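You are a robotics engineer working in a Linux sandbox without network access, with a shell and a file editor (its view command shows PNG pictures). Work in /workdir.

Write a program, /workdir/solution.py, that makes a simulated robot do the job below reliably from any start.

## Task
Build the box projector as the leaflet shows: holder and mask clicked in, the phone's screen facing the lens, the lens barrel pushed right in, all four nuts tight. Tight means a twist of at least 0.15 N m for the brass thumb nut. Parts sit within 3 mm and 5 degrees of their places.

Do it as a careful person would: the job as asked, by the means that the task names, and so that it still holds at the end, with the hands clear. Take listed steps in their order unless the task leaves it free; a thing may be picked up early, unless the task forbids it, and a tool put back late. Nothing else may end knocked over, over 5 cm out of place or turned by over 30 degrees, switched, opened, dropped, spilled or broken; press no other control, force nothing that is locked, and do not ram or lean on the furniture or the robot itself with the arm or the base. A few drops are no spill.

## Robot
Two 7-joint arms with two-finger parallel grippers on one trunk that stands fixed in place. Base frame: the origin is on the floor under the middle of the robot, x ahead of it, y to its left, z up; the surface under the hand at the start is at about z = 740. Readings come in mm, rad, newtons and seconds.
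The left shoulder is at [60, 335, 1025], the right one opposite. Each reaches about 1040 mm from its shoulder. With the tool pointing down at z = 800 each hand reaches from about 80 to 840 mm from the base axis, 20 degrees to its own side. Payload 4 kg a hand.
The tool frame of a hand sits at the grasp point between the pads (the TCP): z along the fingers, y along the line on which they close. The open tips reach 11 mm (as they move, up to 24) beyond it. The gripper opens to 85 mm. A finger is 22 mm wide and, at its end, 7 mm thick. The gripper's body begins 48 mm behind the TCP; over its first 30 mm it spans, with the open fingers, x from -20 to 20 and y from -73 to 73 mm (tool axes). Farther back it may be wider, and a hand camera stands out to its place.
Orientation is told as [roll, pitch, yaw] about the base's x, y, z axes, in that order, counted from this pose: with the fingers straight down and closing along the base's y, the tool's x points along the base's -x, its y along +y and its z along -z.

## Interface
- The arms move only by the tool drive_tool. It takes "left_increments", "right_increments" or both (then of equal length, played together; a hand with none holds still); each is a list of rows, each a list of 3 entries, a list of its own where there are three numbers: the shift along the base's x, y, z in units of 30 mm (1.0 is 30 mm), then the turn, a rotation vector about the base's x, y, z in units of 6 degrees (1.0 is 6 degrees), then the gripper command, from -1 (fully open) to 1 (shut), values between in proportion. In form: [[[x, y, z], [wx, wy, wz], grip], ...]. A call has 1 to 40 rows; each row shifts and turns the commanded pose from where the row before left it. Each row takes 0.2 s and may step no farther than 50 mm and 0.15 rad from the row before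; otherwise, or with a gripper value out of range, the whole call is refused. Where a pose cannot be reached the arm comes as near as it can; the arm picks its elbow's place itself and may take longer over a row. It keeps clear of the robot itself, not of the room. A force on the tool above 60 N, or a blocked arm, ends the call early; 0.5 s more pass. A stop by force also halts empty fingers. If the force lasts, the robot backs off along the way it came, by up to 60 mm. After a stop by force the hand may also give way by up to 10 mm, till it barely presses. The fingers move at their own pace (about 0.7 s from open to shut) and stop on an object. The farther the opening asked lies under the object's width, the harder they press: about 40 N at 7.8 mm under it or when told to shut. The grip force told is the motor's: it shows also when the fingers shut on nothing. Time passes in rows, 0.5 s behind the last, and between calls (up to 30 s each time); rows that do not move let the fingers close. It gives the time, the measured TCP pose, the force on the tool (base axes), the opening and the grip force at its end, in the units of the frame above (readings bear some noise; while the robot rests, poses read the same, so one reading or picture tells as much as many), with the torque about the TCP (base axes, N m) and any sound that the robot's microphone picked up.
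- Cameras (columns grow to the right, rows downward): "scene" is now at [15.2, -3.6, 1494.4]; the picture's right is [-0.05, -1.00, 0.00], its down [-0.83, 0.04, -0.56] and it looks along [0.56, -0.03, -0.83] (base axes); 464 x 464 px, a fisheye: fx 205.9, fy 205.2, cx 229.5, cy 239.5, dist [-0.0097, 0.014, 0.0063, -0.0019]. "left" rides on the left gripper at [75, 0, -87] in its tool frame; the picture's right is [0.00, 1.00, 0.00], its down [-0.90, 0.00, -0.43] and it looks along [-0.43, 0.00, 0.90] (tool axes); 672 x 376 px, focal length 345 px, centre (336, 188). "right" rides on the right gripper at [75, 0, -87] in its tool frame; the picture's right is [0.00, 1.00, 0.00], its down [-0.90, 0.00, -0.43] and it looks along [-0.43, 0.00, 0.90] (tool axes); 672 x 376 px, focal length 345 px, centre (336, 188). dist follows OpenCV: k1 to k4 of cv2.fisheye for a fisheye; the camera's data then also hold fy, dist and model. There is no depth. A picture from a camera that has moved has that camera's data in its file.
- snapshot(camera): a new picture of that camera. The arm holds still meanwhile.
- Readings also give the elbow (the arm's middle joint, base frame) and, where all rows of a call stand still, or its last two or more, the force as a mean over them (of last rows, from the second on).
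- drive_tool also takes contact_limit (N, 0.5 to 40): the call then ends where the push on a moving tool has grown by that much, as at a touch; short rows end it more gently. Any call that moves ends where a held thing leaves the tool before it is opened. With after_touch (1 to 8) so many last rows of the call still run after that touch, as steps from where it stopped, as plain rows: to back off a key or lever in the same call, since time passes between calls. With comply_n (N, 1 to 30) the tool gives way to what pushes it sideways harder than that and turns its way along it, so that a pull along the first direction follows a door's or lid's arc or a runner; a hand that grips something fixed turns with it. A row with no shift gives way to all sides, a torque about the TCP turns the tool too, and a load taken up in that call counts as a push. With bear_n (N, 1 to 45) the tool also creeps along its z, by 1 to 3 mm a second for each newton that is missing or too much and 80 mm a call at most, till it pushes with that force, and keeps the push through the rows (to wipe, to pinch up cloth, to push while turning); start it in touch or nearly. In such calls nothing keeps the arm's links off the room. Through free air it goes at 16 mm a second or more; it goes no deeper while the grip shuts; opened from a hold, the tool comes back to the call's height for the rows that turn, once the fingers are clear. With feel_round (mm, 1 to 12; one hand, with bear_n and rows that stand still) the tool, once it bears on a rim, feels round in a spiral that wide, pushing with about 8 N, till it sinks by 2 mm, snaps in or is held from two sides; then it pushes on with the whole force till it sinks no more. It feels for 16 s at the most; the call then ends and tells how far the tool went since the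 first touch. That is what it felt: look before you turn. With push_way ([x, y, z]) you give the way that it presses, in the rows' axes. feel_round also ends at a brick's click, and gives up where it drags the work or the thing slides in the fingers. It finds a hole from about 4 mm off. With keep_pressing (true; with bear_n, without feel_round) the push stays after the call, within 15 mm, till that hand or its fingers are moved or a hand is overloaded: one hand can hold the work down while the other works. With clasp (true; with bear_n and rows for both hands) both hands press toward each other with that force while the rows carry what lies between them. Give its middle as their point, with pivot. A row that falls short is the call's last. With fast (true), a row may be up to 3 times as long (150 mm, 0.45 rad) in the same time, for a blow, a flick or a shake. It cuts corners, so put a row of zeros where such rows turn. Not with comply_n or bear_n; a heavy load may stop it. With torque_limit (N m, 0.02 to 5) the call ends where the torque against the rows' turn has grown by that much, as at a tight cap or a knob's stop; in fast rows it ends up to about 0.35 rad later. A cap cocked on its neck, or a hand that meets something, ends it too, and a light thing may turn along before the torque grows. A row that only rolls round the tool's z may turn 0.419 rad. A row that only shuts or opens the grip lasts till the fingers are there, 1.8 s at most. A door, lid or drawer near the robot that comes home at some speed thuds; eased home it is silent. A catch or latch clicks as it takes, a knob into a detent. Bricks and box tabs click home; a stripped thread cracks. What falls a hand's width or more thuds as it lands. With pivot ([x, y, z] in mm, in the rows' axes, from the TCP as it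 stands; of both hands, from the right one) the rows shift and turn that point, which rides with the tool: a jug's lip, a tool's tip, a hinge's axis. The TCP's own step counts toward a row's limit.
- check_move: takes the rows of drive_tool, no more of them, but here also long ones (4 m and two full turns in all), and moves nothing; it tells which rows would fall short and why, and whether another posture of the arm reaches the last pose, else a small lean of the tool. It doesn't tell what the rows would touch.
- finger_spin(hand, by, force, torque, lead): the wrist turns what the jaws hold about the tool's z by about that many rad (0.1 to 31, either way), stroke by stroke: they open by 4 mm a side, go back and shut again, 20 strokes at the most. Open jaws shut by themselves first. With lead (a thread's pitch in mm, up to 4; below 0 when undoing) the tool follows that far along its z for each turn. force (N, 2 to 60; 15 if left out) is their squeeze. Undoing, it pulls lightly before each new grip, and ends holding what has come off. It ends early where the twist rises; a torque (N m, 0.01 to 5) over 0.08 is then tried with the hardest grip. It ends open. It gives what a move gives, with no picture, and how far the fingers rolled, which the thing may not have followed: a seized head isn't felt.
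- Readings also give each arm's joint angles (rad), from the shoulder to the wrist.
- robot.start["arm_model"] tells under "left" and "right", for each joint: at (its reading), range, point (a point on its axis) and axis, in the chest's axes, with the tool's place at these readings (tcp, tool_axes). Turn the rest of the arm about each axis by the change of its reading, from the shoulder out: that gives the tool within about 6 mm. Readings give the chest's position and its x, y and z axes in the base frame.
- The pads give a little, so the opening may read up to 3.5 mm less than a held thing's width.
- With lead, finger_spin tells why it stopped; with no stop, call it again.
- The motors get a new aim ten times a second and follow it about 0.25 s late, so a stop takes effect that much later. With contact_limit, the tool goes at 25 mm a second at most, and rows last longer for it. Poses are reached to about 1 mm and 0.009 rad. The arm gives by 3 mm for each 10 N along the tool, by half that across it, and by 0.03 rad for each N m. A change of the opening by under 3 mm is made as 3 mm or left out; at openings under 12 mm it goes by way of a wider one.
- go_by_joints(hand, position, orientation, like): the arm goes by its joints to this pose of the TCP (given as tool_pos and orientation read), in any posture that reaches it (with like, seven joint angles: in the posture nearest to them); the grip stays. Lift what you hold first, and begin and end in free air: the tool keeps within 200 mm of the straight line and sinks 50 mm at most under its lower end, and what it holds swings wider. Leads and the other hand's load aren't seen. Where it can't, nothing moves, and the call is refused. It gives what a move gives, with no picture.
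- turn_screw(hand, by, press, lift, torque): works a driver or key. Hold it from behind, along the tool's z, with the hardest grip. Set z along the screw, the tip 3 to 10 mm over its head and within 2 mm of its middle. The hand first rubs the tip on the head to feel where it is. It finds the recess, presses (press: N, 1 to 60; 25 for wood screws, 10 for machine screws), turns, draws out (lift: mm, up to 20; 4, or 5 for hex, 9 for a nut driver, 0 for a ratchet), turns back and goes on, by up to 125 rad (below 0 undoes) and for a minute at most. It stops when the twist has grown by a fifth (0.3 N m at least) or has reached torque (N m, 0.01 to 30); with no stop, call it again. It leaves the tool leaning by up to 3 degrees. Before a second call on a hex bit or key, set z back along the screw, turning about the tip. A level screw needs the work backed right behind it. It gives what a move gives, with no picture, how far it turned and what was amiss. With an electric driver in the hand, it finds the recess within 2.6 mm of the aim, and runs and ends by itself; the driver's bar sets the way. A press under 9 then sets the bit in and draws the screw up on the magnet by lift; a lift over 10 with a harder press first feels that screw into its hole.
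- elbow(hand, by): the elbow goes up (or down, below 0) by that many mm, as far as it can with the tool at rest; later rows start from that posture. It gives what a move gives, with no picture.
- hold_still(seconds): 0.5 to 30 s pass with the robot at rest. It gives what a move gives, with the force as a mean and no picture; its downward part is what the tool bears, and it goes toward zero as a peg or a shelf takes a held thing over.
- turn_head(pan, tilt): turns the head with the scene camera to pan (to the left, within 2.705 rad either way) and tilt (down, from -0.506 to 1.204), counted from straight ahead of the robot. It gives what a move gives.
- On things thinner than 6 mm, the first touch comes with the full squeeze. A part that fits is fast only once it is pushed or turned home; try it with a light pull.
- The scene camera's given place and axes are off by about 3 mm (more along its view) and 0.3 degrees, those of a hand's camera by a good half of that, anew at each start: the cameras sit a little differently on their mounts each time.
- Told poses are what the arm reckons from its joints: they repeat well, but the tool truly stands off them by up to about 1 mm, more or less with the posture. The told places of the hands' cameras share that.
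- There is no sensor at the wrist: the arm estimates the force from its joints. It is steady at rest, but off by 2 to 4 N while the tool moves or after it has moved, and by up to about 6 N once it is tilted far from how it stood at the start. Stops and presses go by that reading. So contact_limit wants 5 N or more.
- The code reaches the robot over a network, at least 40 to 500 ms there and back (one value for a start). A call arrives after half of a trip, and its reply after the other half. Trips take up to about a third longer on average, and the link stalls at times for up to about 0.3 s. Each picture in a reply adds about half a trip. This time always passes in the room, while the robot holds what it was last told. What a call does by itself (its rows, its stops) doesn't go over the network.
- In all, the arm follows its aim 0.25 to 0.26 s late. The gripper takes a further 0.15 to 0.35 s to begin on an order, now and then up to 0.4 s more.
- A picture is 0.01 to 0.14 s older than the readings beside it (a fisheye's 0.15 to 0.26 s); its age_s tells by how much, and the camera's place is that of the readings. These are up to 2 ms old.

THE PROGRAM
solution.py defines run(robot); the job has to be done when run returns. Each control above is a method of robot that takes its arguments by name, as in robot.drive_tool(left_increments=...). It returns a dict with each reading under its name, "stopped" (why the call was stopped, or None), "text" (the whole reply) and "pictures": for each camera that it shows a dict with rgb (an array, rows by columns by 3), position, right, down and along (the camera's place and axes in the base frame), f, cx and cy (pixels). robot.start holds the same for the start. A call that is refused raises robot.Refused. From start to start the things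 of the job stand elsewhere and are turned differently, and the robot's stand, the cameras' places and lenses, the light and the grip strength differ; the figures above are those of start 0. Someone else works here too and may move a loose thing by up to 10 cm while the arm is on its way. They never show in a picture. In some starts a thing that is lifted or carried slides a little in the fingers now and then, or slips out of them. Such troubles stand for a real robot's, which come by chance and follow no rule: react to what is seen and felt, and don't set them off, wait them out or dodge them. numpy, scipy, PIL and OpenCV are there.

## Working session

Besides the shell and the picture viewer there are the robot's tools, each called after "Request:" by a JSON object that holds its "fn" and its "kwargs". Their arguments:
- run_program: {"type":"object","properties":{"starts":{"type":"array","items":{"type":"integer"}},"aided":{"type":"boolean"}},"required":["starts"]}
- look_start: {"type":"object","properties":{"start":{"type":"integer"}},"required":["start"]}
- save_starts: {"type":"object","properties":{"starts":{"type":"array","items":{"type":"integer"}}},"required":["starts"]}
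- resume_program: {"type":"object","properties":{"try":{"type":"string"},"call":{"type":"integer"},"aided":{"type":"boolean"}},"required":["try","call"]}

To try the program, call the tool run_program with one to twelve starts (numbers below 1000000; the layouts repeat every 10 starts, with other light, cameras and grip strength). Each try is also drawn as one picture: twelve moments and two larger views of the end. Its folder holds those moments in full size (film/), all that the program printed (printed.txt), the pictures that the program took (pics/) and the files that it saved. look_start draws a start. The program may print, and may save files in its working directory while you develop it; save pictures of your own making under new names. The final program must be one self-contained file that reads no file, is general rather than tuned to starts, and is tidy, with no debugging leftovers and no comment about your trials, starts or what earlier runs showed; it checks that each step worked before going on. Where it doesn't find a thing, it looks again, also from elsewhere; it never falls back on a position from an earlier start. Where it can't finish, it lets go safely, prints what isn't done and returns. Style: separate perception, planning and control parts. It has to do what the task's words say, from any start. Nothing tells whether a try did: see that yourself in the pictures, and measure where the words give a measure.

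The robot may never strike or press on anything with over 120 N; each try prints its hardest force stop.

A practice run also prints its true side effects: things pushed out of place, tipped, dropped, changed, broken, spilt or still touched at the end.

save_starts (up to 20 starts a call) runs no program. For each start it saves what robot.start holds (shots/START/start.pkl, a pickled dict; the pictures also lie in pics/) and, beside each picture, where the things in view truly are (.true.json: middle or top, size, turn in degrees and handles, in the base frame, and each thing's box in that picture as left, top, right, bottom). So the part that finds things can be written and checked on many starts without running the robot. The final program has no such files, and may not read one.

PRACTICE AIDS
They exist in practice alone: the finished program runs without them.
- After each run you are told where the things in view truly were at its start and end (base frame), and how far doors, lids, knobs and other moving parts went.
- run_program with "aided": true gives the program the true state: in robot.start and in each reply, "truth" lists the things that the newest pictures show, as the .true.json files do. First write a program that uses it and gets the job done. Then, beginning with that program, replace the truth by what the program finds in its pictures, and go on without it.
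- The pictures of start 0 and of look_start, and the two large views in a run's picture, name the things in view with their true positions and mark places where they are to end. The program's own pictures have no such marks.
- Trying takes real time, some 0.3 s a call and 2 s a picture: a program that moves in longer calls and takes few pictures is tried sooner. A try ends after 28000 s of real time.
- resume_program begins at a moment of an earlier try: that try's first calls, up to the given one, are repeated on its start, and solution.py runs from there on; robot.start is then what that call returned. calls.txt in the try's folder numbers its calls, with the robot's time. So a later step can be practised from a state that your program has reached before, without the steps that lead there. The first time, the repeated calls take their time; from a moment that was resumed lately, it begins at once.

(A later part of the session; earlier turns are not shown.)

```bash
cd /workdir/dev; wc -l s*.py; cat s1_geometry.py
```

```text
  255 s1_geometry.py
  238 s2_kit.py
  389 s3_perception.py
  306 s4_planning.py
  148 s5_control.py
  473 s6_job.py
 1809 total
"""Builds the box projector with two arms. Lengths are mm, poses are 4 x 4 matrices."""
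import dataclasses
import functools
import itertools
import math
import re
from dataclasses import dataclass, field

import cv2
import numpy as np
from scipy import ndimage
from scipy.spatial.transform import Rotation

# ======================================================================================
# Geometry
# ======================================================================================

X, Y, Z = np.eye(3)
TOOL_DOWN = np.diag([-1.0, 1.0, -1.0])


class Trouble(Exception):
    """A step did not work."""


def unit(v):
    return v / np.maximum(np.linalg.norm(v, axis=-1, keepdims=True), 1e-9)


def turn(axis, degrees):
    return Rotation.from_rotvec(np.asarray(axis, float) * math.radians(degrees)).as_matrix()


def pose_of(place=(0, 0, 0), axes=None):
    pose = np.eye(4)
    pose[:3, 3] = place
    if axes is not None:
        pose[:3, :3] = axes
    return pose


def inverse(pose):
    return pose_of(-pose[:3, :3].T @ pose[:3, 3], pose[:3, :3].T)


def apply(pose, points):
    return np.asarray(points, float) @ pose[:3, :3].T + pose[:3, 3]


def shifted(pose, shift):
    return pose_of(pose[:3, 3] + shift, pose[:3, :3])


def turned(pose, rotation, about=None):
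    """The pose turned in the room about a point (its own origin if none is given)."""
    about = pose[:3, 3] if about is None else about
    return pose_of(about + rotation @ (pose[:3, 3] - about), rotation @ pose[:3, :3])


def nudged(pose, change, axes=np.eye(3)):
    """The pose after a shift (mm) and a turn (degrees) that are given along the axes."""
    rotation = Rotation.from_rotvec(axes @ np.radians(change[3:])).as_matrix()
    return pose_of(pose[:3, 3] + axes @ change[:3], rotation @ pose[:3, :3])


def difference(pose, start):
    """The shift (mm) and turn (degrees) that lead from start to pose."""
    rotation = Rotation.from_matrix(pose[:3, :3] @ start[:3, :3].T).as_rotvec()
    return np.r_[pose[:3, 3] - start[:3, 3], np.degrees(rotation)]


def apart(a, b):
    change = difference(a, b)
    return np.linalg.norm(change[:3]), np.linalg.norm(change[3:])


def between(start, end, step=10.0, angle=5.0):
    """Poses along the straight way from start (left out) to end."""
    change = difference(end, start)
    count = max(1, math.ceil(max(np.linalg.norm(change[:3]) / step, np.linalg.norm(change[3:]) / angle)))
    changes = np.arange(1, count + 1)[:, None] / count * change
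    poses = np.tile(start, (count, 1, 1))
    poses[:, :3, 3] += changes[:, :3]
    poses[:, :3, :3] = Rotation.from_rotvec(np.radians(changes[:, 3:])).as_matrix() @ start[:3, :3]
    return list(poses)


def along(poses, step=10.0, angle=5.0):
    """Poses along the straight ways from one pose to the next."""
    return np.array([poses[0], *(p for a, b in zip(poses, poses[1:]) for p in between(a, b, step, angle))])


def tool_axes(yaw, tilt):
    """Fingers down, then tilted about the closing line (camera upward) and turned about z."""
    return turn(Z, yaw) @ turn(Y, tilt) @ TOOL_DOWN


def box(x, y, z):
    """A box from three ranges; a single number stands for a width about zero."""
    return np.array([(-r / 2, r / 2) if np.isscalar(r) else sorted(r) for r in (x, y, z)], float).T


def outline(corners, step=2.5):
    """Points and directions along a closed line."""
    corners = np.asarray(corners, float)
    pieces = []
    for a, b in zip(corners, np.roll(corners, -1, axis=0)):
        count = max(1, round(np.linalg.norm(b - a) / step))
        share = (np.arange(count)[:, None] + 0.5) / count
        pieces.append(np.c_[a + share * (b - a), np.tile(unit(b - a), (count, 1))])
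    return np.vstack(pieces)


def rectangle(x, y, z, step=2.5):
    (x0, y0, _), (x1, y1, _) = box(x, y, 0)
    return outline([(x0, y0, z), (x1, y0, z), (x1, y1, z), (x0, y1, z)], step)


def circle(centre, diameter, axis=2):
    count = int(np.clip(diameter * 1.5, 16, 64))
    angle = np.arange(count) * 2 * np.pi / count
    u, v = np.eye(3)[(axis + 1) % 3], np.eye(3)[(axis + 2) % 3]
    cos, sin = np.cos(angle)[:, None], np.sin(angle)[:, None]
    return np.c_[centre + diameter / 2 * (cos * u + sin * v), cos * v - sin * u]


def sharp_edges(boxes, step=2.5):
    """Points and directions along those edges of the boxes that are edges of their union."""
    boxes = np.array(boxes)
    found = []
    for corners, w in itertools.product(boxes, range(3)):
        u, v = (w + 1) % 3, (w + 2) % 3
        length = corners[1, w] - corners[0, w]
        count = max(1, round(length / step))
        for i, j in itertools.product((0, 1), repeat=2):
            points = np.zeros((count, 3))
            points[:, w] = corners[0, w] + (np.arange(count) + 0.5) * length / count
            points[:, u], points[:, v] = corners[i, u], corners[j, v]
            filled = 0
            for du, dv in itertools.product((-0.05, 0.05), repeat=2):
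                probe = (points + du * np.eye(3)[u] + dv * np.eye(3)[v])[:, None]
                filled += ((probe > boxes[:, 0]) & (probe < boxes[:, 1])).all(2).any(1)
            found.append(np.c_[points, np.tile(np.eye(3)[w], (count, 1))][filled == 1])
    return np.vstack(found)


def faces(boxes, step=7.0):
    """Points and outward normals on the faces of the boxes."""
    found = []
    for corners, w, side in itertools.product(boxes, range(3), (0, 1)):
        counts = np.maximum(np.round((corners[1] - corners[0]) / step), 1).astype(int)
        counts[w] = 1
        shares = (np.indices(counts).reshape(3, -1).T + 0.5) / counts
        shares[:, w] = side
        found.append(np.c_[corners[0] + shares * (corners[1] - corners[0]), np.tile(np.eye(3)[w] * (2 * side - 1), (len(shares), 1))])
    return np.vstack(found)


def disc_boxes(diameter, height):
    """Boxes that fill most of a cylinder about z."""
    return [box(diameter * math.cos(a), diameter * math.sin(a), height) for a in np.radians([15, 35, 55, 75])]


def corners_of(boxes):
    picks = np.array(list(itertools.product((0, 1), repeat=3)))
    return np.asarray(boxes)[:, picks, np.arange(3)].reshape(-1, 3)


def parting(offsets, axes, halves, other_halves):
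    """The gaps of pairs of boxes along the turned boxes' axes and across pairs of edges."""
    own = axes.transpose(0, 2, 1)
    crossed = np.cross(np.eye(3)[None, :, None], own[:, None]).reshape(-1, 9, 3)
    lines = np.concatenate([own, crossed], 1)
    length = np.linalg.norm(lines, axis=2)
    gap = (np.abs(lines @ offsets[..., None]) - np.abs(lines) @ other_halves[..., None]
           - np.abs(lines @ axes) @ halves[..., None])[..., 0]
    return np.where(length > 0.01, gap / np.maximum(length, 0.01), -np.inf).max(1)


class Solid:
    """Boxes in a frame of their own."""

    def __init__(self, boxes, pose):
        self.boxes = np.array(boxes)
        self.pose = pose
        self.back = inverse(pose)
        self.centres = self.boxes.mean(1)
        self.halves = (self.boxes[:, 1] - self.boxes[:, 0]) / 2
        low, high = self.boxes[:, 0].min(0), self.boxes[:, 1].max(0)
        self.middle, self.extent = (low + high) / 2, (high - low) / 2

    def corners(self, pose=np.eye(4)):
        return apply(pose @ self.pose, corners_of(self.boxes))

    def gap(self, other, ways, enough=25.0):
        """The least gap to the other solid while this one is carried through the poses; below 0 in overlap."""
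        local = other.back @ ways @ self.pose
        axes, places = local[:, :3, :3], local[:, :3, 3]
        rough = np.abs(axes @ self.middle + places - other.middle) - np.abs(axes) @ self.extent - other.extent
        near = rough.max(1) < enough
        if not near.any():
            return enough
        axes, places = axes[near], places[near]
        turned_over = axes.transpose(0, 2, 1)
        offsets = (self.centres @ turned_over + places[:, None])[:, :, None] - other.centres
        gaps = (np.abs(offsets) - (self.halves @ np.abs(turned_over))[:, :, None] - other.halves).max(3)
        k, m, n = np.nonzero(gaps < enough)
        if len(k) == 0:
            return enough
        finer = parting(offsets[k, m, n], axes[k], self.halves[m], other.halves[n])
        return min(enough, np.maximum(gaps[k, m, n], finer).min())

    def hides(self, points, eye, slack=0.3):
        """Which of the points cannot be seen from the eye."""
        eye = apply(self.back, eye)
        rays = np.ascontiguousarray((apply(self.back, points) - eye).T)
        rays[np.abs(rays) < 1e-6] = 1e-6
        a = (self.boxes[:, 0] + slack - eye).T[:, :, None] / rays[:, None]
        b = (self.boxes[:, 1] - slack - eye).T[:, :, None] / rays[:, None]
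        enter, leave = np.minimum(a, b).max(0), np.maximum(a, b).min(0)
        return ((enter < leave) & (leave > 0) & (enter < 1)).any(0)


# The gripper, in the tool frame.

CAMERA_AT = np.array([75.0, 0.0, -87.0])
CAMERA_ALONG = np.array([-0.43, 0.0, 0.903])
FULL_OPENING = 85.0


def tip_reach(opening):
    """How far the tips stand beyond the TCP; they swing forward as they shut."""
    return math.sqrt(57.5 ** 2 - (opening / 2 - 5.7) ** 2) - 33.0


@functools.cache
def finger_boxes(opening):
    tip, half = tip_reach(opening), opening / 2
    boxes = []
    for side in (-1, 1):
        for width, inner, outer, rear, front in ((22, 0, 7.5, 39, 0), (27, 1, 14, 48, 26), (27, 3, 22, 54, 33),
                                                 (27, 10, 32, 60, 41)):
            boxes.append(box(width, (side * (half + inner), side * (half + outer)), (tip - rear, tip - front)))
        for share in np.linspace(0, 1, 5):
            y, z = 13.2 + share * (half - 5.7), -77.5 + share * (tip + 33)
            boxes.append(box(39, (side * (y - 7), side * (y + 7)), (z - 7, z + 7)))
    return boxes


def hand_boxes(opening):
    knuckles = max(opening / 2 + 31, 62)
    return finger_boxes(opening) + [
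        box(28, 2 * knuckles, (-92, tip_reach(opening) - 58)), box(44, 90, (-80, -62)),
        box(76, 60, (-150, -80)), box(60, 86, (-150, -80)), box(92, 70, (-340, -150)), box(70, 92, (-340, -150)),
        box((64, 100), 48, (-116, -80)), box((30, 70), 12, (-125, -100)), box((30, 74), 100, (-195, -148))]
```

```bash
cd /workdir/dev; cat s2_kit.py
```

```text
# ======================================================================================
# The kit: its parts, and their places in the frame of the base plate
# (origin in the middle of its top, x along the arrow, z up)
# ======================================================================================

class Shape:
    """Boxes for bulk, patches of colour, and edges to look for: point, direction, brighter side (0: either)."""

    def __init__(self, boxes, paint, edges=None, drums=()):
        self.boxes = np.array(boxes)
        self.corners = corners_of(boxes)
        self.paint = paint
        self.edges = edges if edges is not None else lit(sharp_edges(boxes))
        self.drums = drums

    def edges_from(self, eye):
        """The fixed edges and the flanks of the drums (axis, diameter, middle, length) as the eye sees them."""
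        edges = [self.edges]
        for axis, diameter, middle, length in self.drums:
            line = np.eye(3)[axis]
            toward = (eye - middle) * (1 - line)
            cos = diameter / 2 / max(np.linalg.norm(toward), 1e-6)
            steps = np.linspace(-0.4, 0.4, max(5, int(length / 2.5)))[:, None] * length * line
            for side in (-1, 1) if cos < 0.9 else ():
                out = cos * unit(toward) + side * math.sqrt(1 - cos ** 2) * np.cross(line, unit(toward))
                edges.append(np.c_[middle + diameter / 2 * out + steps, np.tile([*line, 0], (len(steps), 1))])
        return np.vstack(edges)


def lit(edges, inside=0):
    return np.c_[edges, np.full(len(edges), inside)]


def around(centre, width):
    return centre - width / 2, centre + width / 2


SIGNS = list(itertools.product((-1, 1), repeat=2))
RODS = [(98.0 * a, 70.0 * b) for a, b in SIGNS]
ROD_TOP, BOARD_TOP, TABLE_TOP = 87.0, -12.0, -21.0
ARROW = [(40, -4), (62, -4), (62, -11), (78, 0), (62, 11), (62, 4), (40, 4)]
BOARD = box(900, (-100, 200), (TABLE_TOP, BOARD_TOP))
HALF_TURNS = [np.eye(3), turn(X, 180), turn(Y, 180), turn(Z, 180)]
END_FOR_END = [np.eye(3), turn(Z, 180)]


def base_shape():
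    holes = [rectangle(around(x, 20.8), around(y, 20.8), 0) for x, y in RODS]
    holes += [rectangle(around(-62, 12), around(y, 12), 0, 2) for y in (-36, 36)]
    holes += [rectangle(around(12, 5.3), 56, 0), outline([(x, y, 0) for x, y in ARROW])]
    rods = [box(around(x, 6), around(y, 6), (0, ROD_TOP)) for x, y in RODS]
    edges = np.vstack([lit(rectangle(228, 172, 0, 4), 1), lit(np.vstack(holes), -1)])
    return Shape([box(228, 172, (BOARD_TOP, 0)), *rods], {"red": faces([box((42, 70), 6, (-1, 0))])}, edges)


def holder_shape():
    boxes = [box(26, 96, (-7.5, -1.5))]
    for side in (-1, 1):
        boxes += [box((side * 7.1, side * 13), 96, (-1.5, 15.5)), box(11.6, around(36 * side, 11.6), (-15.5, -7.5))]
    return Shape(boxes, {"teal": faces(boxes)})


def mask_shape():
    boxes = [box(5, 120, (-32, -18)), box(5, 120, (28, 40)), box(5, 55.6, (-40, -32))]
    boxes += [box(5, (side * 41, side * 60), (-18, 28)) for side in (-1, 1)]
    return Shape(boxes, {"grey": faces(boxes)})


def post_shape():
    corners = [box((a * 3.8, a * 10), (b * 3.8, b * 10), 80) for a, b in SIGNS]
    edges = sharp_edges([*corners, box(11, 11, 80)], 2.0)
    flared = (np.abs(edges[:, 2]) < 39) & (np.abs(edges[:, :2]).min(1) < 9)
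    bore = [rectangle(6.8, 6.8, z, 2.0) for z in (-40, 40)]
    return Shape([box(20, 20, 80)], {"brown": faces([box(20, 20, 80)])}, lit(np.vstack([edges[~flared], *bore])))


def rounded(length, height, radius, x):
    """The outline of a plate across x with round corners."""
    arc = [(math.cos(a), math.sin(a)) for a in np.radians([0, 45, 90])]
    return outline([(x, a * (length / 2 - radius * (1 - c)), b * (height / 2 - radius * (1 - s)))
                    for a, b in ((1, 1), (-1, 1), (-1, -1), (1, -1)) for c, s in arc[::a * b]], 3.0)


def plate_faces(width, length, height):
    patches = faces([box(width, length - 8, height - 8)])
    return patches[patches[:, 3] != 0]


def plate_shape(width, length, height, radius, paint, boxes=(), edges=()):
    cuts = [(0, 2 * radius), (0.6 * radius, 0.6 * radius), (2 * radius, 0)]
    return Shape([box(width, length - dy, height - dz) for dy, dz in cuts] + list(boxes), paint,
                 np.vstack([*(lit(rounded(length, height, radius, x)) for x in around(0, width)), *edges]),
                 [(0, 2 * radius, (0, a * (length / 2 - radius), b * (height / 2 - radius)), width) for a, b in SIGNS])


def panel_shape(length, colour, boxes=(), edges=()):
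    return plate_shape(4, length, 76, 3, {colour: plate_faces(4, length, 76)}, boxes, edges)


def lens_panel_shape():
    rims = [lit(circle((x, 0, 0), 61, 0)) for x in (-7, 7)]
    return panel_shape(128, "red", [b[:, ::-1] for b in disc_boxes(61, 14)], rims)


def phone_shape():
    sides = plate_faces(8, 124, 58)
    paint = {"dark": sides[sides[:, 3] > 0], "pale": sides[sides[:, 3] < 0]}
    return plate_shape(8, 124, 58, 7, paint, edges=[lit(rounded(119.6, 53.6, 5, 4), -1)])


def barrel_shape():
    boxes = [b[:, ::-1] for b in disc_boxes(50, (-24, 10)) + disc_boxes(57, (10, 24))]
    rims = [circle((-24, 0, 0), 50, 0), circle((10, 0, 0), 57, 0), circle((24, 0, 0), 57, 0)]
    return Shape(boxes, {"grey": faces(boxes)}, lit(np.vstack(rims)), [(0, 50, (-7, 0, 0), 34), (0, 57, (17, 0, 0), 14)])


def lid_shape():
    rim = rectangle(224, 168, -8, 4)
    rim = rim[(np.abs(rim[:, 0]) < 106) | (np.abs(rim[:, 1]) < 78)]
    holes = [circle((x, y, -8), 7.5) for x, y in RODS]
    handle = box(60, 18, (-8, 12))
    return Shape([box(224, 168, (-12, -8)), handle], {"red": faces([handle])},
                 np.vstack([lit(rim, 1), lit(np.vstack(holes), -1), lit(sharp_edges([handle], 3.0))]))


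def nut_shape():
    rims = [circle((0, 0, z), diameter) for z, diameter in ((7, 24.3), (-4, 24.3), (7, 6.4), (-7, 6.4))]
    boxes = disc_boxes(24.6, (-4, 7)) + disc_boxes(16, 14)
    return Shape(boxes, {"brass": faces(boxes)}, lit(np.vstack(rims)), [(2, 24.6, (0, 0, 1.5), 11)])


@dataclass
class Grip:
    """The jaws close along an axis of the part, on a point; the tips reach one of the bites beyond it."""
    axis: int
    width: float
    point: tuple
    bites: tuple
    cost: float = 0.0


@dataclass(eq=False)
class Kind:
    """A sort of part. rests: how it may be set down between two grasps, the most useful way first."""
    name: str
    shape: Shape
    symmetries: list
    grips: list
    count: int = 1
    racks: list = field(default_factory=list)
    rests: list = field(default_factory=list)

    def racked(self, pose):
        return any(apart(pose, rack)[0] < 6 and abs(pose[:3, 0] @ rack[:3, 0]) > 0.995 for rack in self.racks)


def plate_grips(width, height, bite, offsets):
    return [Grip(0, width, (0, side * y, height), (bite,), (y / 25) ** 2) for y in offsets for side in (-1, 1)[:1 + (y > 0)]]


def in_rack(x, y, z, yaw=-90):
    return pose_of((x, y, z), turn(Z, yaw))


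def spins(axis, step, flips=(np.eye(3),)):
    return [turn(axis, angle) @ flip for flip in flips for angle in range(0, 360, step)]


BASE = base_shape()
HOLDER = Kind("holder", holder_shape(), END_FOR_END,
              plate_grips(26, 8, 7, (0, 14, 28)) + [Grip(2, 23, (0, y, 4), (8, 5), 1) for y in (0, -12, 12)],
              rests=[np.eye(3), turn(X, 90)])
PHONE = Kind("phone", phone_shape(), [np.eye(3)], plate_grips(8, 18, 9, (0, 15, 30, 45)), racks=[in_rack(105, 155, 17)])
MASK = Kind("mask", mask_shape(), END_FOR_END, plate_grips(5, 34, 9, (0, 15)), racks=[in_rack(365, -68, 29)])
POST = Kind("post", post_shape(), spins(Z, 90, HALF_TURNS[:2]),
            [Grip(0, 20, (0, 0, z), bites, cost) for z, bites, cost in ((27, (10,), 0), (20, (7, 5), 0.5), (5, (7, 5), 1))],
            4, rests=[np.eye(3)])
BLUE = Kind("blue panel", panel_shape(184, "blue"), HALF_TURNS, plate_grips(4, 27, 10, (0, 20, 40)), 2,
            [in_rack(335, 132, 26), in_rack(335, 176, 26)])
RED = Kind("plain red panel", panel_shape(128, "red"), HALF_TURNS, plate_grips(4, 27, 10, (0, 15)), racks=[in_rack(365, 86, 26)])
LENS = Kind("lens panel", lens_panel_shape(), END_FOR_END, plate_grips(14, 27, 10, (0,)), racks=[in_rack(365, 15, 26)])
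BARREL = Kind("lens barrel", barrel_shape(), spins(X, 30), [Grip(1, 57, (25, 0, 0), (7,))], racks=[in_rack(225, -49, 21)])
LID = Kind("lid", lid_shape(), END_FOR_END, [Grip(1, 18, (0, 0, 5), (7,))], rests=[np.eye(3)])
NUT = Kind("nut", nut_shape(), spins(Z, 15), [Grip(1, 24.5, (0, 0, 1), (4.5,)), Grip(1, 24.5, (0, 0, 1), (1,), 2)],
           4, rests=[np.eye(3)])
KINDS = [LID, HOLDER, PHONE, MASK, BLUE, LENS, RED, BARREL, NUT, POST]


@dataclass(eq=False)
class Seat:
    """A place for a part. It goes in against `way` over the last `depth` mm, and is pushed home with `force`.
    The last `snap` mm end in a click, the last `thread` mm are screwed. tilt: how far the tool may lean meanwhile."""
    kind: Kind
    pose: np.ndarray
    depth: float = 0.0
    force: float = 0.0
    way: np.ndarray = field(default_factory=Z.copy)
    tilt: float = 80.0
    snap: float = 0.0
    thread: float = 0.0


def leaflet_steps():
    """The seats, in the leaflet's order."""
    corners = [(98, 70), (-98, 70), (98, -70), (-98, -70)]
    return [Seat(HOLDER, pose_of((-62, 0, 7.3)), 8, 24, tilt=31, snap=7),
            Seat(PHONE, pose_of((-62, 0, 35.5)), 17, 10),
            Seat(MASK, pose_of((12, 0, 32)), 8, 24, tilt=31, snap=1),
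            *(Seat(POST, pose_of((x, y, 37)), 90, 10, tilt=31) for x, y in corners),
            *(Seat(BLUE, pose_of((0, y, 38), turn(Z, 90)), 77, 10) for y in (70, -70)),
            Seat(LENS, pose_of((98, 0, 38)), 77, 10),
            Seat(RED, pose_of((-98, 0, 38)), 77, 10),
            Seat(BARREL, pose_of((95, 0, 38)), 34, 7, X),
            Seat(LID, pose_of((0, 0, 89)), 10, 10, tilt=31),
            *(Seat(NUT, pose_of((x, y, 88)), 6, 6, tilt=1, thread=5) for x, y in corners)]


def fixtures():
    """The table, the parts board with its racks, and the leaflet."""
    racks = [box((-123, -27), around(150, 26), (BOARD_TOP, -3.5)), box(around(365, 100), around(-68, 22), (BOARD_TOP, -3.5)),
             box(around(105, 136), around(155, 25), (BOARD_TOP, 7)), box(around(225, 44), around(-47, 42), (BOARD_TOP, 2))]
    racks += [box(around(-244 - 56 * k, 32), around(-60, 32), (BOARD_TOP, -4)) for k in range(4)]
    for x, y, half in ((335, 132, 87), (335, 176, 87), (365, 86, 59), (365, 15, 59)):
        racks += [box(around(x + side * half, 21), around(y, 21), (BOARD_TOP, 4)) for side in (-1, 1)]
    racks += [box((a * 90, a * 122), (b * 62, b * 94), (BOARD_TOP, -4)) for a, b in SIGNS]
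    table = [box(3000, 3000, (TABLE_TOP - 100, TABLE_TOP)), BOARD]
    leaflet = Solid([box(424, (0, 30), (-8, 298))], pose_of((-8, 217, -11), turn(X, -29.5)))
    return [*(Solid(boxes, np.eye(4)) for boxes in (table, racks)), leaflet]


def floor_at(points):
    """The height of the table, the board or the base plate under the points."""
    def over(corners):
        return ((points[..., :2] > corners[0, :2]) & (points[..., :2] < corners[1, :2])).all(-1)

    return np.where(over(BASE.boxes[0]), 0.0, np.where(over(BOARD), BOARD_TOP, TABLE_TOP))
```

```bash
cd /workdir/dev; cat s3_perception.py
```

```text
# ======================================================================================
# Perception
# ======================================================================================

USUAL_WOOD = np.array([200.0, 172.0, 142.0])

# Tests on the logarithms of red over green, blue over green and brightness, each against the base plate's wood.
COLOURS = {
    "teal": lambda red, blue, light: (red < -0.35) & (blue < 0.45),
    "blue": lambda red, blue, light: blue > 0.55,
    "red": lambda red, blue, light: (red > 0.35) & (blue > -0.15),
    "brass": lambda red, blue, light: blue < -0.25,
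    "brown": lambda red, blue, light: (red > np.where(light < -1.1, -0.03, 0.05)) & (red < 0.35) & (blue > -0.2),
    "grey": lambda red, blue, light: (np.abs(red + 0.15) < 0.12) & (blue < 0.5),
    "pale": lambda red, blue, light: (np.abs(red + 0.15) < 0.12) & (light > -1.1),
    "dark": lambda red, blue, light: (red < 0) & (light < -1.1),
}


class View:
    """A picture of a hand's camera. tool: where the hand was; mount: where the camera sits on it."""

    def __init__(self, picture, tool, mount, opening, wood=USUAL_WOOD):
        self.rgb = np.asarray(picture["rgb"], np.uint8)
        self.focal = picture["f"]
        self.centre = np.array([picture["cx"], picture["cy"]]) - 0.5
        self.size = np.array(self.rgb.shape[1::-1])
        self.tool, self.mount, self.opening, self.wood = tool, mount, opening, wood
        self.blocked = []
        self.smooth = cv2.GaussianBlur(np.sqrt(self.rgb.astype(np.float32) * 255 + 400), (0, 0), 0.7)

    @property
    def camera(self):
        return self.tool @ self.mount

    @property
    def eye(self):
        return self.camera[:3, 3]

    def colours(self):
        logs = np.log((cv2.GaussianBlur(self.rgb.astype(np.float32), (0, 0), 0.8) + 3) / (self.wood + 3))
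        tones = logs[..., 0] - logs[..., 1], logs[..., 2] - logs[..., 1], logs.mean(2)
        return {name: test(*tones) for name, test in COLOURS.items()}

    def edge_maps(self):
        """For twelve directions: how clearly an edge runs across that direction, at each pixel."""
        slopes = [cv2.Sobel(self.smooth, cv2.CV_32F, *order, scale=1 / 8) for order in ((1, 0), (0, 1))]
        xx, xy, yy = ((slopes[i] * slopes[j]).sum(2) for i, j in ((0, 0), (0, 1), (1, 1)))
        maps = []
        for angle in np.arange(12) * np.pi / 12:
            cos, sin = math.cos(angle), math.sin(angle)
            across = np.maximum(xx * cos ** 2 + 2 * xy * cos * sin + yy * sin ** 2, 0)
            clear = np.sqrt(across) - 1.5 * np.sqrt(np.maximum(xx + yy - across, 0))
            maps.append(cv2.dilate(np.clip(28 * clear - 28, 0, 255).astype(np.uint8), np.ones((3, 3), np.uint8)))
        return np.array([cv2.GaussianBlur(m, (0, 0), 0.8) for m in maps])

    def project(self, points, camera=None):
        local = apply(inverse(self.camera if camera is None else camera), points)
        return self.centre + self.focal * local[..., :2] / np.maximum(local[..., 2:], 1.0)

    def rays(self, pixels):
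        flat = (np.asarray(pixels, float) - self.centre) / self.focal
        return np.concatenate([flat, np.ones_like(flat[..., :1])], -1) @ self.camera[:3, :3].T

    def on_level(self, pixels, height):
        rays = self.rays(pixels)
        return self.eye + rays * (height - self.eye[2]) / np.minimum(rays[..., 2:], -0.05)

    def inside(self, pixels, border=4):
        return ((pixels > border) & (pixels < self.size - 1 - border)).all(-1)

    def shows(self, points, screens=()):
        seen = self.inside(self.project(points))
        for solid in (Solid(finger_boxes(round(self.opening)), self.tool), *self.blocked, *screens):
            if seen.any():
                seen[seen] = ~solid.hides(points[seen], self.eye, -1.0)
        return seen

    def at(self, image, points):
        pixels = np.clip(np.round(self.project(points)).astype(int), 0, self.size - 1)
        return image[pixels[..., 1], pixels[..., 0]]

    def sample(self, image, pixels):
        pixels = pixels.astype(np.float32)
        return cv2.remap(image, pixels[..., 0], pixels[..., 1], cv2.INTER_CUBIC, borderMode=cv2.BORDER_REPLICATE)


def camera_axes(picture):
    return Rotation.from_matrix(np.column_stack([picture["right"], picture["down"], picture["along"]])).as_matrix()


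def visible_edges(shape, pose, view, screens=()):
    """The shape's edge points in the view: in its own frame, in the picture, and their normals there."""
    edges = shape.edges_from(apply(inverse(pose), view.eye))
    points = apply(pose, edges[:, :3])
    seen = view.shows(points, screens)
    seen[seen] = ~Solid(shape.boxes, pose).hides(points[seen], view.eye)
    edges, points = edges[seen], points[seen]
    pixels = view.project(points)
    along = view.project(points + edges[:, 3:6] @ pose[:3, :3].T) - pixels
    return edges, pixels, unit(along)[:, ::-1] * (1, -1)


def find_edges(view, pixels, normals, polarity, span):
    """How far along its normal the best edge lies from each pixel, and how strong it is."""
    steps = np.arange(-span - 1, span + 1.01, 0.5)
    line = pixels[:, None] + steps[:, None] * normals[:, None]
    beside = normals[:, None, ::-1] * (1, -1)
    profile = sum(view.sample(view.smooth, line + k * beside) for k in (-1, 0, 1)) / 3
    slope = profile[:, 2:] - profile[:, :-2]
    steps = steps[1:-1]
    strength = np.linalg.norm(slope, axis=2)
    peak = (strength[:, 1:-1] >= strength[:, :-2]) & (strength[:, 1:-1] > strength[:, 2:])
    peak &= slope[:, 1:-1].sum(2) * polarity[:, None] >= 0
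    merit = peak * np.sqrt(strength[:, 1:-1]) * np.exp(-0.5 * (steps[1:-1] / span) ** 2)
    best = merit.argmax(1) + 1
    rows = np.arange(len(pixels))
    left, top, right = (strength[rows, best + k] for k in (-1, 0, 1))
    fine = np.clip((left - right) / np.minimum(2 * (left - 2 * top + right), -1e-6), -0.5, 0.5)
    return steps[best] + 0.5 * fine, top * (merit.max(1) > 0)


@dataclass
class Match:
    """Edge points of a model and the lines in a picture that they should lie on."""
    view: View
    points: np.ndarray
    targets: np.ndarray
    normals: np.ndarray
    weights: np.ndarray

    def errors(self, pose, camera=None):
        return ((self.view.project(apply(pose, self.points), camera) - self.targets) * self.normals).sum(1)


def match_edges(shape, pose, view, span, screens=()):
    edges, pixels, normals = visible_edges(shape, pose, view, screens)
    if len(edges) == 0:
        return Match(view, edges[:, :3], pixels, normals, np.zeros(0))
    offset, strength = find_edges(view, pixels, normals, edges[:, 6], span)
    weights = np.clip((strength - 3.0) / 8.0, 0, 1)
    return Match(view, edges[:, :3], pixels + offset[:, None] * normals, normals, weights)


def solve(errors, weights, spread, start, scale, worth_at_most=60):
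    """Robust least squares with a zero-mean prior. Returns the values and their covariance."""
    values = start.copy()
    base = errors(values)
    jacobian = np.column_stack([(errors(values + 0.01 * e) - base) / 0.01 for e in np.eye(len(values))])
    prior = np.diag(1 / np.asarray(spread, float) ** 2)
    worth = weights / (0.3 ** 2 * max(1.0, weights.sum() / worth_at_most))
    for _ in range(5):
        now = base + jacobian @ (values - start)
        weighted = jacobian.T * (worth / (1 + (now / scale) ** 2) ** 2)
        normal = weighted @ jacobian + prior
        values = values - np.linalg.solve(normal, weighted @ now + prior @ values)
    return values, np.linalg.inv(normal)


@dataclass
class Fit:
    pose: np.ndarray
    quality: float
    count: int
    doubt: np.ndarray


def refine(shape, pose, views, spread, screens=(), axes=np.eye(3), spans=(5, 4, 3, 2, 2), start=None):
    """Fits the shape's edges to the pictures. spread: how far it may shift and turn along the axes."""
    change = np.zeros(6)
    if start is not None:
        change = (difference(start, pose).reshape(2, 3) @ axes).ravel()
    for span in spans:
        matches = [match_edges(shape, nudged(pose, change, axes), view, span, screens) for view in views]
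        weights = np.concatenate([m.weights for m in matches])
        if weights.sum() < 6:
            return Fit(pose, 0.0, len(weights), np.asarray(spread, float))

        def errors(values):
            moved = nudged(pose, values, axes)
            return np.concatenate([m.errors(moved) for m in matches])

        change, covariance = solve(errors, weights, spread, change, 0.5 * span)
    quality = float(np.mean(weights * (np.abs(errors(change)) < 0.9)))
    return Fit(nudged(pose, change, axes), quality, len(weights), np.sqrt(np.diag(covariance)))


def calibrate(views):
    """From views of the base plate: the camera's true mount, and the plate's pose in the views' frame."""
    fits = [refine(BASE, np.eye(4), [view], (6, 6, 6, 0.3, 0.3, 1), spans=(9, 6, 4, 3, 2, 2)) for view in views]
    matches = [match_edges(BASE, fit.pose, view, 2) for fit, view in zip(fits, views) if fit.quality > 0.5]
    if len(matches) < 3:
        raise Trouble("the base plate is not seen well enough")
    mount = views[0].mount

    def errors(values):
        camera, plate = mount @ nudged(np.eye(4), values[:6]), nudged(np.eye(4), values[6:12])
        return np.concatenate([m.errors(shifted(plate, shift), m.view.tool @ camera)
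                               for m, shift in zip(matches, values[12:].reshape(-1, 3))])

    spread = np.r_[1.5, 1.5, 2, 0.2, 0.2, 0.2, 9, 9, 9, 0.03, 0.03, 2, np.full(3 * len(matches), 0.35)]
    weights = np.concatenate([m.weights for m in matches])
    values = np.zeros(len(spread))
    for scale in (20, 3, 1):
        values, _ = solve(errors, weights, spread, values, scale, 400)
    return mount @ nudged(np.eye(4), values[:6]), nudged(np.eye(4), values[6:12])


def search(shape, poses, views, ways, reach, screens=(), step=1.0, count=3):
    """Slides each pose along two ways, and returns those that fit the edges best, the best first."""
    steps = [np.arange(-(r // step), r // step + 1) * step for r in np.broadcast_to(reach, 2)]
    scores = np.zeros((len(poses), *map(len, steps)), np.float32)
    sketch = np.vstack([apply(pose, shape.edges[::12, :3]) for pose in poses[::1 + len(poses) // 8]])
    views = [view for view in views if view.shows(sketch).any()]
    nearby = [[solid for solid in screens if solid.hides(sketch, view.eye, -3.0).any()] for view in views]
    for score, pose in zip(scores, poses):
        total = 10
        for view, solids in zip(views, nearby):
            edges, pixels, normals = visible_edges(shape, pose, view, solids)
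            thin = slice(None, None, 1 + len(edges) // 250)
            points, pixels, normals = apply(pose, edges[thin, :3]), pixels[thin], normals[thin]
            moves = [((view.project(points + way) - pixels)[:, None] * s[:, None]).astype(np.float32) for way, s in zip(ways, steps)]
            places = (pixels.astype(np.float32) + 0.5)[:, None, None] + moves[0][:, :, None] + moves[1][:, None]
            places = np.clip(places.astype(int), 0, view.size - 1)
            bins = np.round(np.arctan2(normals[:, 1], normals[:, 0]) * 12 / np.pi).astype(int) % 12
            score += view.edge_maps[bins[:, None, None], places[..., 1], places[..., 0]].sum(0)
            total += len(points)
        score /= 255 * total
    peaks = np.argwhere(scores == ndimage.maximum_filter(scores, (3, 5, 5)))
    peaks = peaks[np.argsort(-scores[tuple(peaks.T)])[:count]]
    return [shifted(poses[k], steps[0][i] * ways[0] + steps[1][j] * ways[1]) for k, i, j in peaks]


def locate(shape, pose, views, spread, screens=(), axes=np.eye(3), reach=12.0, swing=(0,)):
    """Finds a shape near its pose: first shifted along the first two axes and swung about the third, then finely."""
    poses = [turned(pose, turn(axes[:, 2], angle)) for angle in swing]
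    starts = [pose, *search(shape, poses, views, axes.T[:2], reach, screens)]
    fits = [refine(shape, start, views, spread, screens, axes, (3, 3, 2, 2)) for start in starts]
    return max(fits, key=lambda fit: fit.quality - 0.002 * sum(apart(fit.pose, pose)))


def colour_share(shape, pose, views, screens=()):
    """How much of the shape's painted surface that is in view has the right colour."""
    right = total = 0.0
    for view, (colour, patches) in itertools.product(views, shape.paint.items()):
        points = apply(pose, patches[:, :3])
        facing = (patches[:, 3:] @ pose[:3, :3].T * unit(view.eye - points)).sum(1)
        points, facing = points[facing > 0.1], facing[facing > 0.1]
        facing = facing * (view.shows(points, screens) & ~Solid(shape.boxes, pose).hides(points, view.eye))
        right += facing @ view.at(view.colours[colour], points)
        total += facing.sum()
    return (right + 1) / (total + 2)


def wood_colour(views):
    """The colour of the bare base plate."""
    points = faces([box((-45, 0), 110, (-1, 0))])[:, :3]
    return np.median(np.vstack([view.at(view.rgb, points[view.shows(points)]) for view in views]), axis=0)


def find_base(view, height):
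    """The pose of the base plate, whose top is at about that height, or None. It is known by its red arrow."""
    _, _, stats, centres = cv2.connectedComponentsWithStats(view.colours["red"].astype(np.uint8))
    best = Fit(None, 0.45, 0, None)
    for pixels, centre in zip(stats[1:, cv2.CC_STAT_AREA], centres[1:]):
        arrow = view.on_level(centre, height)
        if 150 < pixels * (np.linalg.norm(arrow - view.eye) / view.focal) ** 2 < 800:
            poses = [pose_of(arrow, turn(Z, yaw)) @ pose_of((-60, 0, 0)) for yaw in range(0, 360, 2)]
            for start in search(BASE, poses, [view], (X, Y), 6, step=1.5):
                fit = refine(BASE, start, [view], (8, 8, 8, 0.3, 0.3, 2), spans=(7, 5, 3, 2, 2))
                if fit.quality > best.quality and fit.count > 150:
                    best = fit
    return best.pose


@functools.cache
def ways_to_lie(kind):
    """The stable attitudes of a part, each with the turn about the vertical after which it looks the same."""
    ways = []
    for axes in (np.eye(3), turn(X, 180), turn(X, 90), turn(X, -90), turn(Y, 90), turn(Y, -90)):
        size = np.ptp(kind.shape.corners @ axes.T, axis=0)
        known = any(np.allclose(symmetry @ axes[2], other[2]) for symmetry in kind.symmetries for other, _ in ways)
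        if not known and size[2] < 4.5 * size[:2].min():
            same = [angle for angle in (15, 30, 90, 180) if any(np.allclose(turn(Z, angle) @ axes, axes @ s) for s in kind.symmetries)]
            ways.append((axes, min(same, default=360)))
    return ways


def likely_spots(kind, views, screens, lift, area, reach):
    """Places, this high over the table, the board or the base plate, at which the pictures show the part's colour."""
    grid = np.mgrid[area[0, 0]:area[1, 0]:6, area[0, 1]:area[1, 1]:6, 0:1].reshape(3, -1).T
    grid[:, 2] = floor_at(grid) + lift
    found, seen = np.zeros((2, len(grid)))
    for view in views:
        mask = functools.reduce(np.logical_or, (view.colours[colour] for colour in kind.shape.paint))
        shown = view.shows(grid, screens)
        found += shown * view.at(cv2.blur(mask.astype(np.float32), (9, 9)), grid)
        seen += shown
    score = found / (seen + 0.3)
    spots = []
    while score.max() > 0.4:
        spots.append(grid[score.argmax()])
        score[(np.abs(grid - spots[-1]) <= (reach, reach, 1)).all(1)] = 0
    return spots


def judged(kind, fit, views, screens):
    """The fit with its quality lowered where the colours are wrong or little of the part is seen."""
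    share = colour_share(kind.shape, fit.pose, views, screens)
    return dataclasses.replace(fit, quality=fit.quality * min(share / 0.7, 1) * min(fit.count / 50, 1))


def settle(kind, pose, views, screens, loose=False):
    """Fits a part that lies near the pose. It is taken to keep its height and lean unless the pictures speak against it."""
    if kind.racked(pose):
        return judged(kind, refine(kind.shape, pose, views, (2, 0.1, 0.1, 0.05, 0.7, 0.7), screens, pose[:3, :3]), views, screens)
    fits = [refine(kind.shape, pose, views, spread, screens, spans=(4, 3, 2, 2))
            for spread in ((3, 3, 0.5, 0.3, 0.3, 5), (3, 3, 3, 6, 6, 5))]
    if loose:
        leaned = [turned(fits[0].pose, turn(turn(Z, side) @ X, lean)) for lean in (15, 30) for side in range(0, 360, 45)]
        fits += [refine(kind.shape, start, views, (3, 3, 3, 6, 6, 5), screens) for start in leaned]
    fits = [judged(kind, fit, views, screens) for fit in fits]
    return max(fits, key=lambda fit: fit.quality + 0.08 * (fit is fits[0]))


def yaw_step(kind, axes):
    """The turn about the vertical that moves the part's outline by a few millimetres."""
    return min(math.degrees(3.5 / np.linalg.norm((kind.shape.corners @ axes.T)[:, :2], axis=1).max()), 15)


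def find_again(kind, pose, views, screens):
    """The best fit of a part that may lie a little off its known pose."""
    fits = [settle(kind, pose, views, screens)]
    if fits[0].quality < 0.75 and not kind.racked(pose):
        poses = [turned(pose, turn(Z, k * yaw_step(kind, pose[:3, :3]))) for k in range(-3, 4)]
        fits += [settle(kind, start, views, screens) for start in search(kind.shape, poses, views, (X, Y), 12, screens)]
        fits.append(settle(kind, max(fits, key=lambda fit: fit.quality).pose, views, screens, loose=True))
    return max(fits, key=lambda fit: fit.quality)


def between_pads(hold, planned):
    """The hold without those changes from the planned one that flat pads do not allow."""
    slip = difference(inverse(hold) @ planned, np.eye(4))
    return planned @ inverse(nudged(np.eye(4), slip * (1, 0, 1, 0, 1, 0)))


def find_in_hand(kind, pose, tool, views, screens):
    """The fit of a held part, which may have slid and swung between the pads."""
    axes, fits = tool[:3, [2, 0, 1]], []
    step = min(math.degrees(3.0 / np.linalg.norm(kind.shape.corners, axis=1).max()), 8)
    for reach, swing in ((8, 4), (24, 40)):
        angles = np.arange(-math.ceil(swing / step), math.ceil(swing / step) + 1) * step
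        fits.append(locate(kind.shape, pose, views, (3, 3, 0.6, 0.3, 0.3, 3), screens, axes, reach, angles))
        if fits[-1].quality > 0.66:
            break
    return max(fits, key=lambda fit: fit.quality + 0.05 * (fit is fits[0]))


def detect(kind, wanted, views, screens, area):
    """The poses of up to so many parts of a kind that lie in the area."""
    shape = kind.shape
    fits, found = [], []

    def accept(least):
        for fit in sorted(fits, key=lambda fit: -fit.quality):
            solid = Solid(shape.boxes, fit.pose)
            if fit.quality > least and len(found) < wanted and all(solid.gap(other, np.eye(4)[None]) > -3 for other in found):
                if fit.quality < 0.72:
                    fit = settle(kind, fit.pose, views, [*screens, *found], loose=True)
                    solid = Solid(shape.boxes, fit.pose)
                note("detected", kind.name, fit.pose[:3, 3], fit.pose[2, :3], "q %.2f" % fit.quality, fit.count)  #DEV
                found.append(solid)

    for lean, (rest, period) in itertools.product((0, 20, 45), ways_to_lie(kind)):
        for side in range(0, period, 90) if lean else (0,):
            axes = turn(turn(Z, side) @ X, lean) @ rest
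            yaws = np.arange(0, 360 if lean else period, yaw_step(kind, axes))
            lift = -(shape.corners @ axes.T)[:, 2].min()
            for spot in likely_spots(kind, views, [*screens, *found], lift, area, 18) if len(found) < wanted else ():
                poses = [pose_of(spot, turn(Z, yaw) @ axes) for yaw in yaws]
                starts = search(shape, poses, views, (X, Y), 18, [*screens, *found], 1.5, 2)
                fits += [settle(kind, start, views, [*screens, *found]) for start in starts]
            accept(0.58)
    accept(0.45)
    return [solid.pose for solid in found]
```

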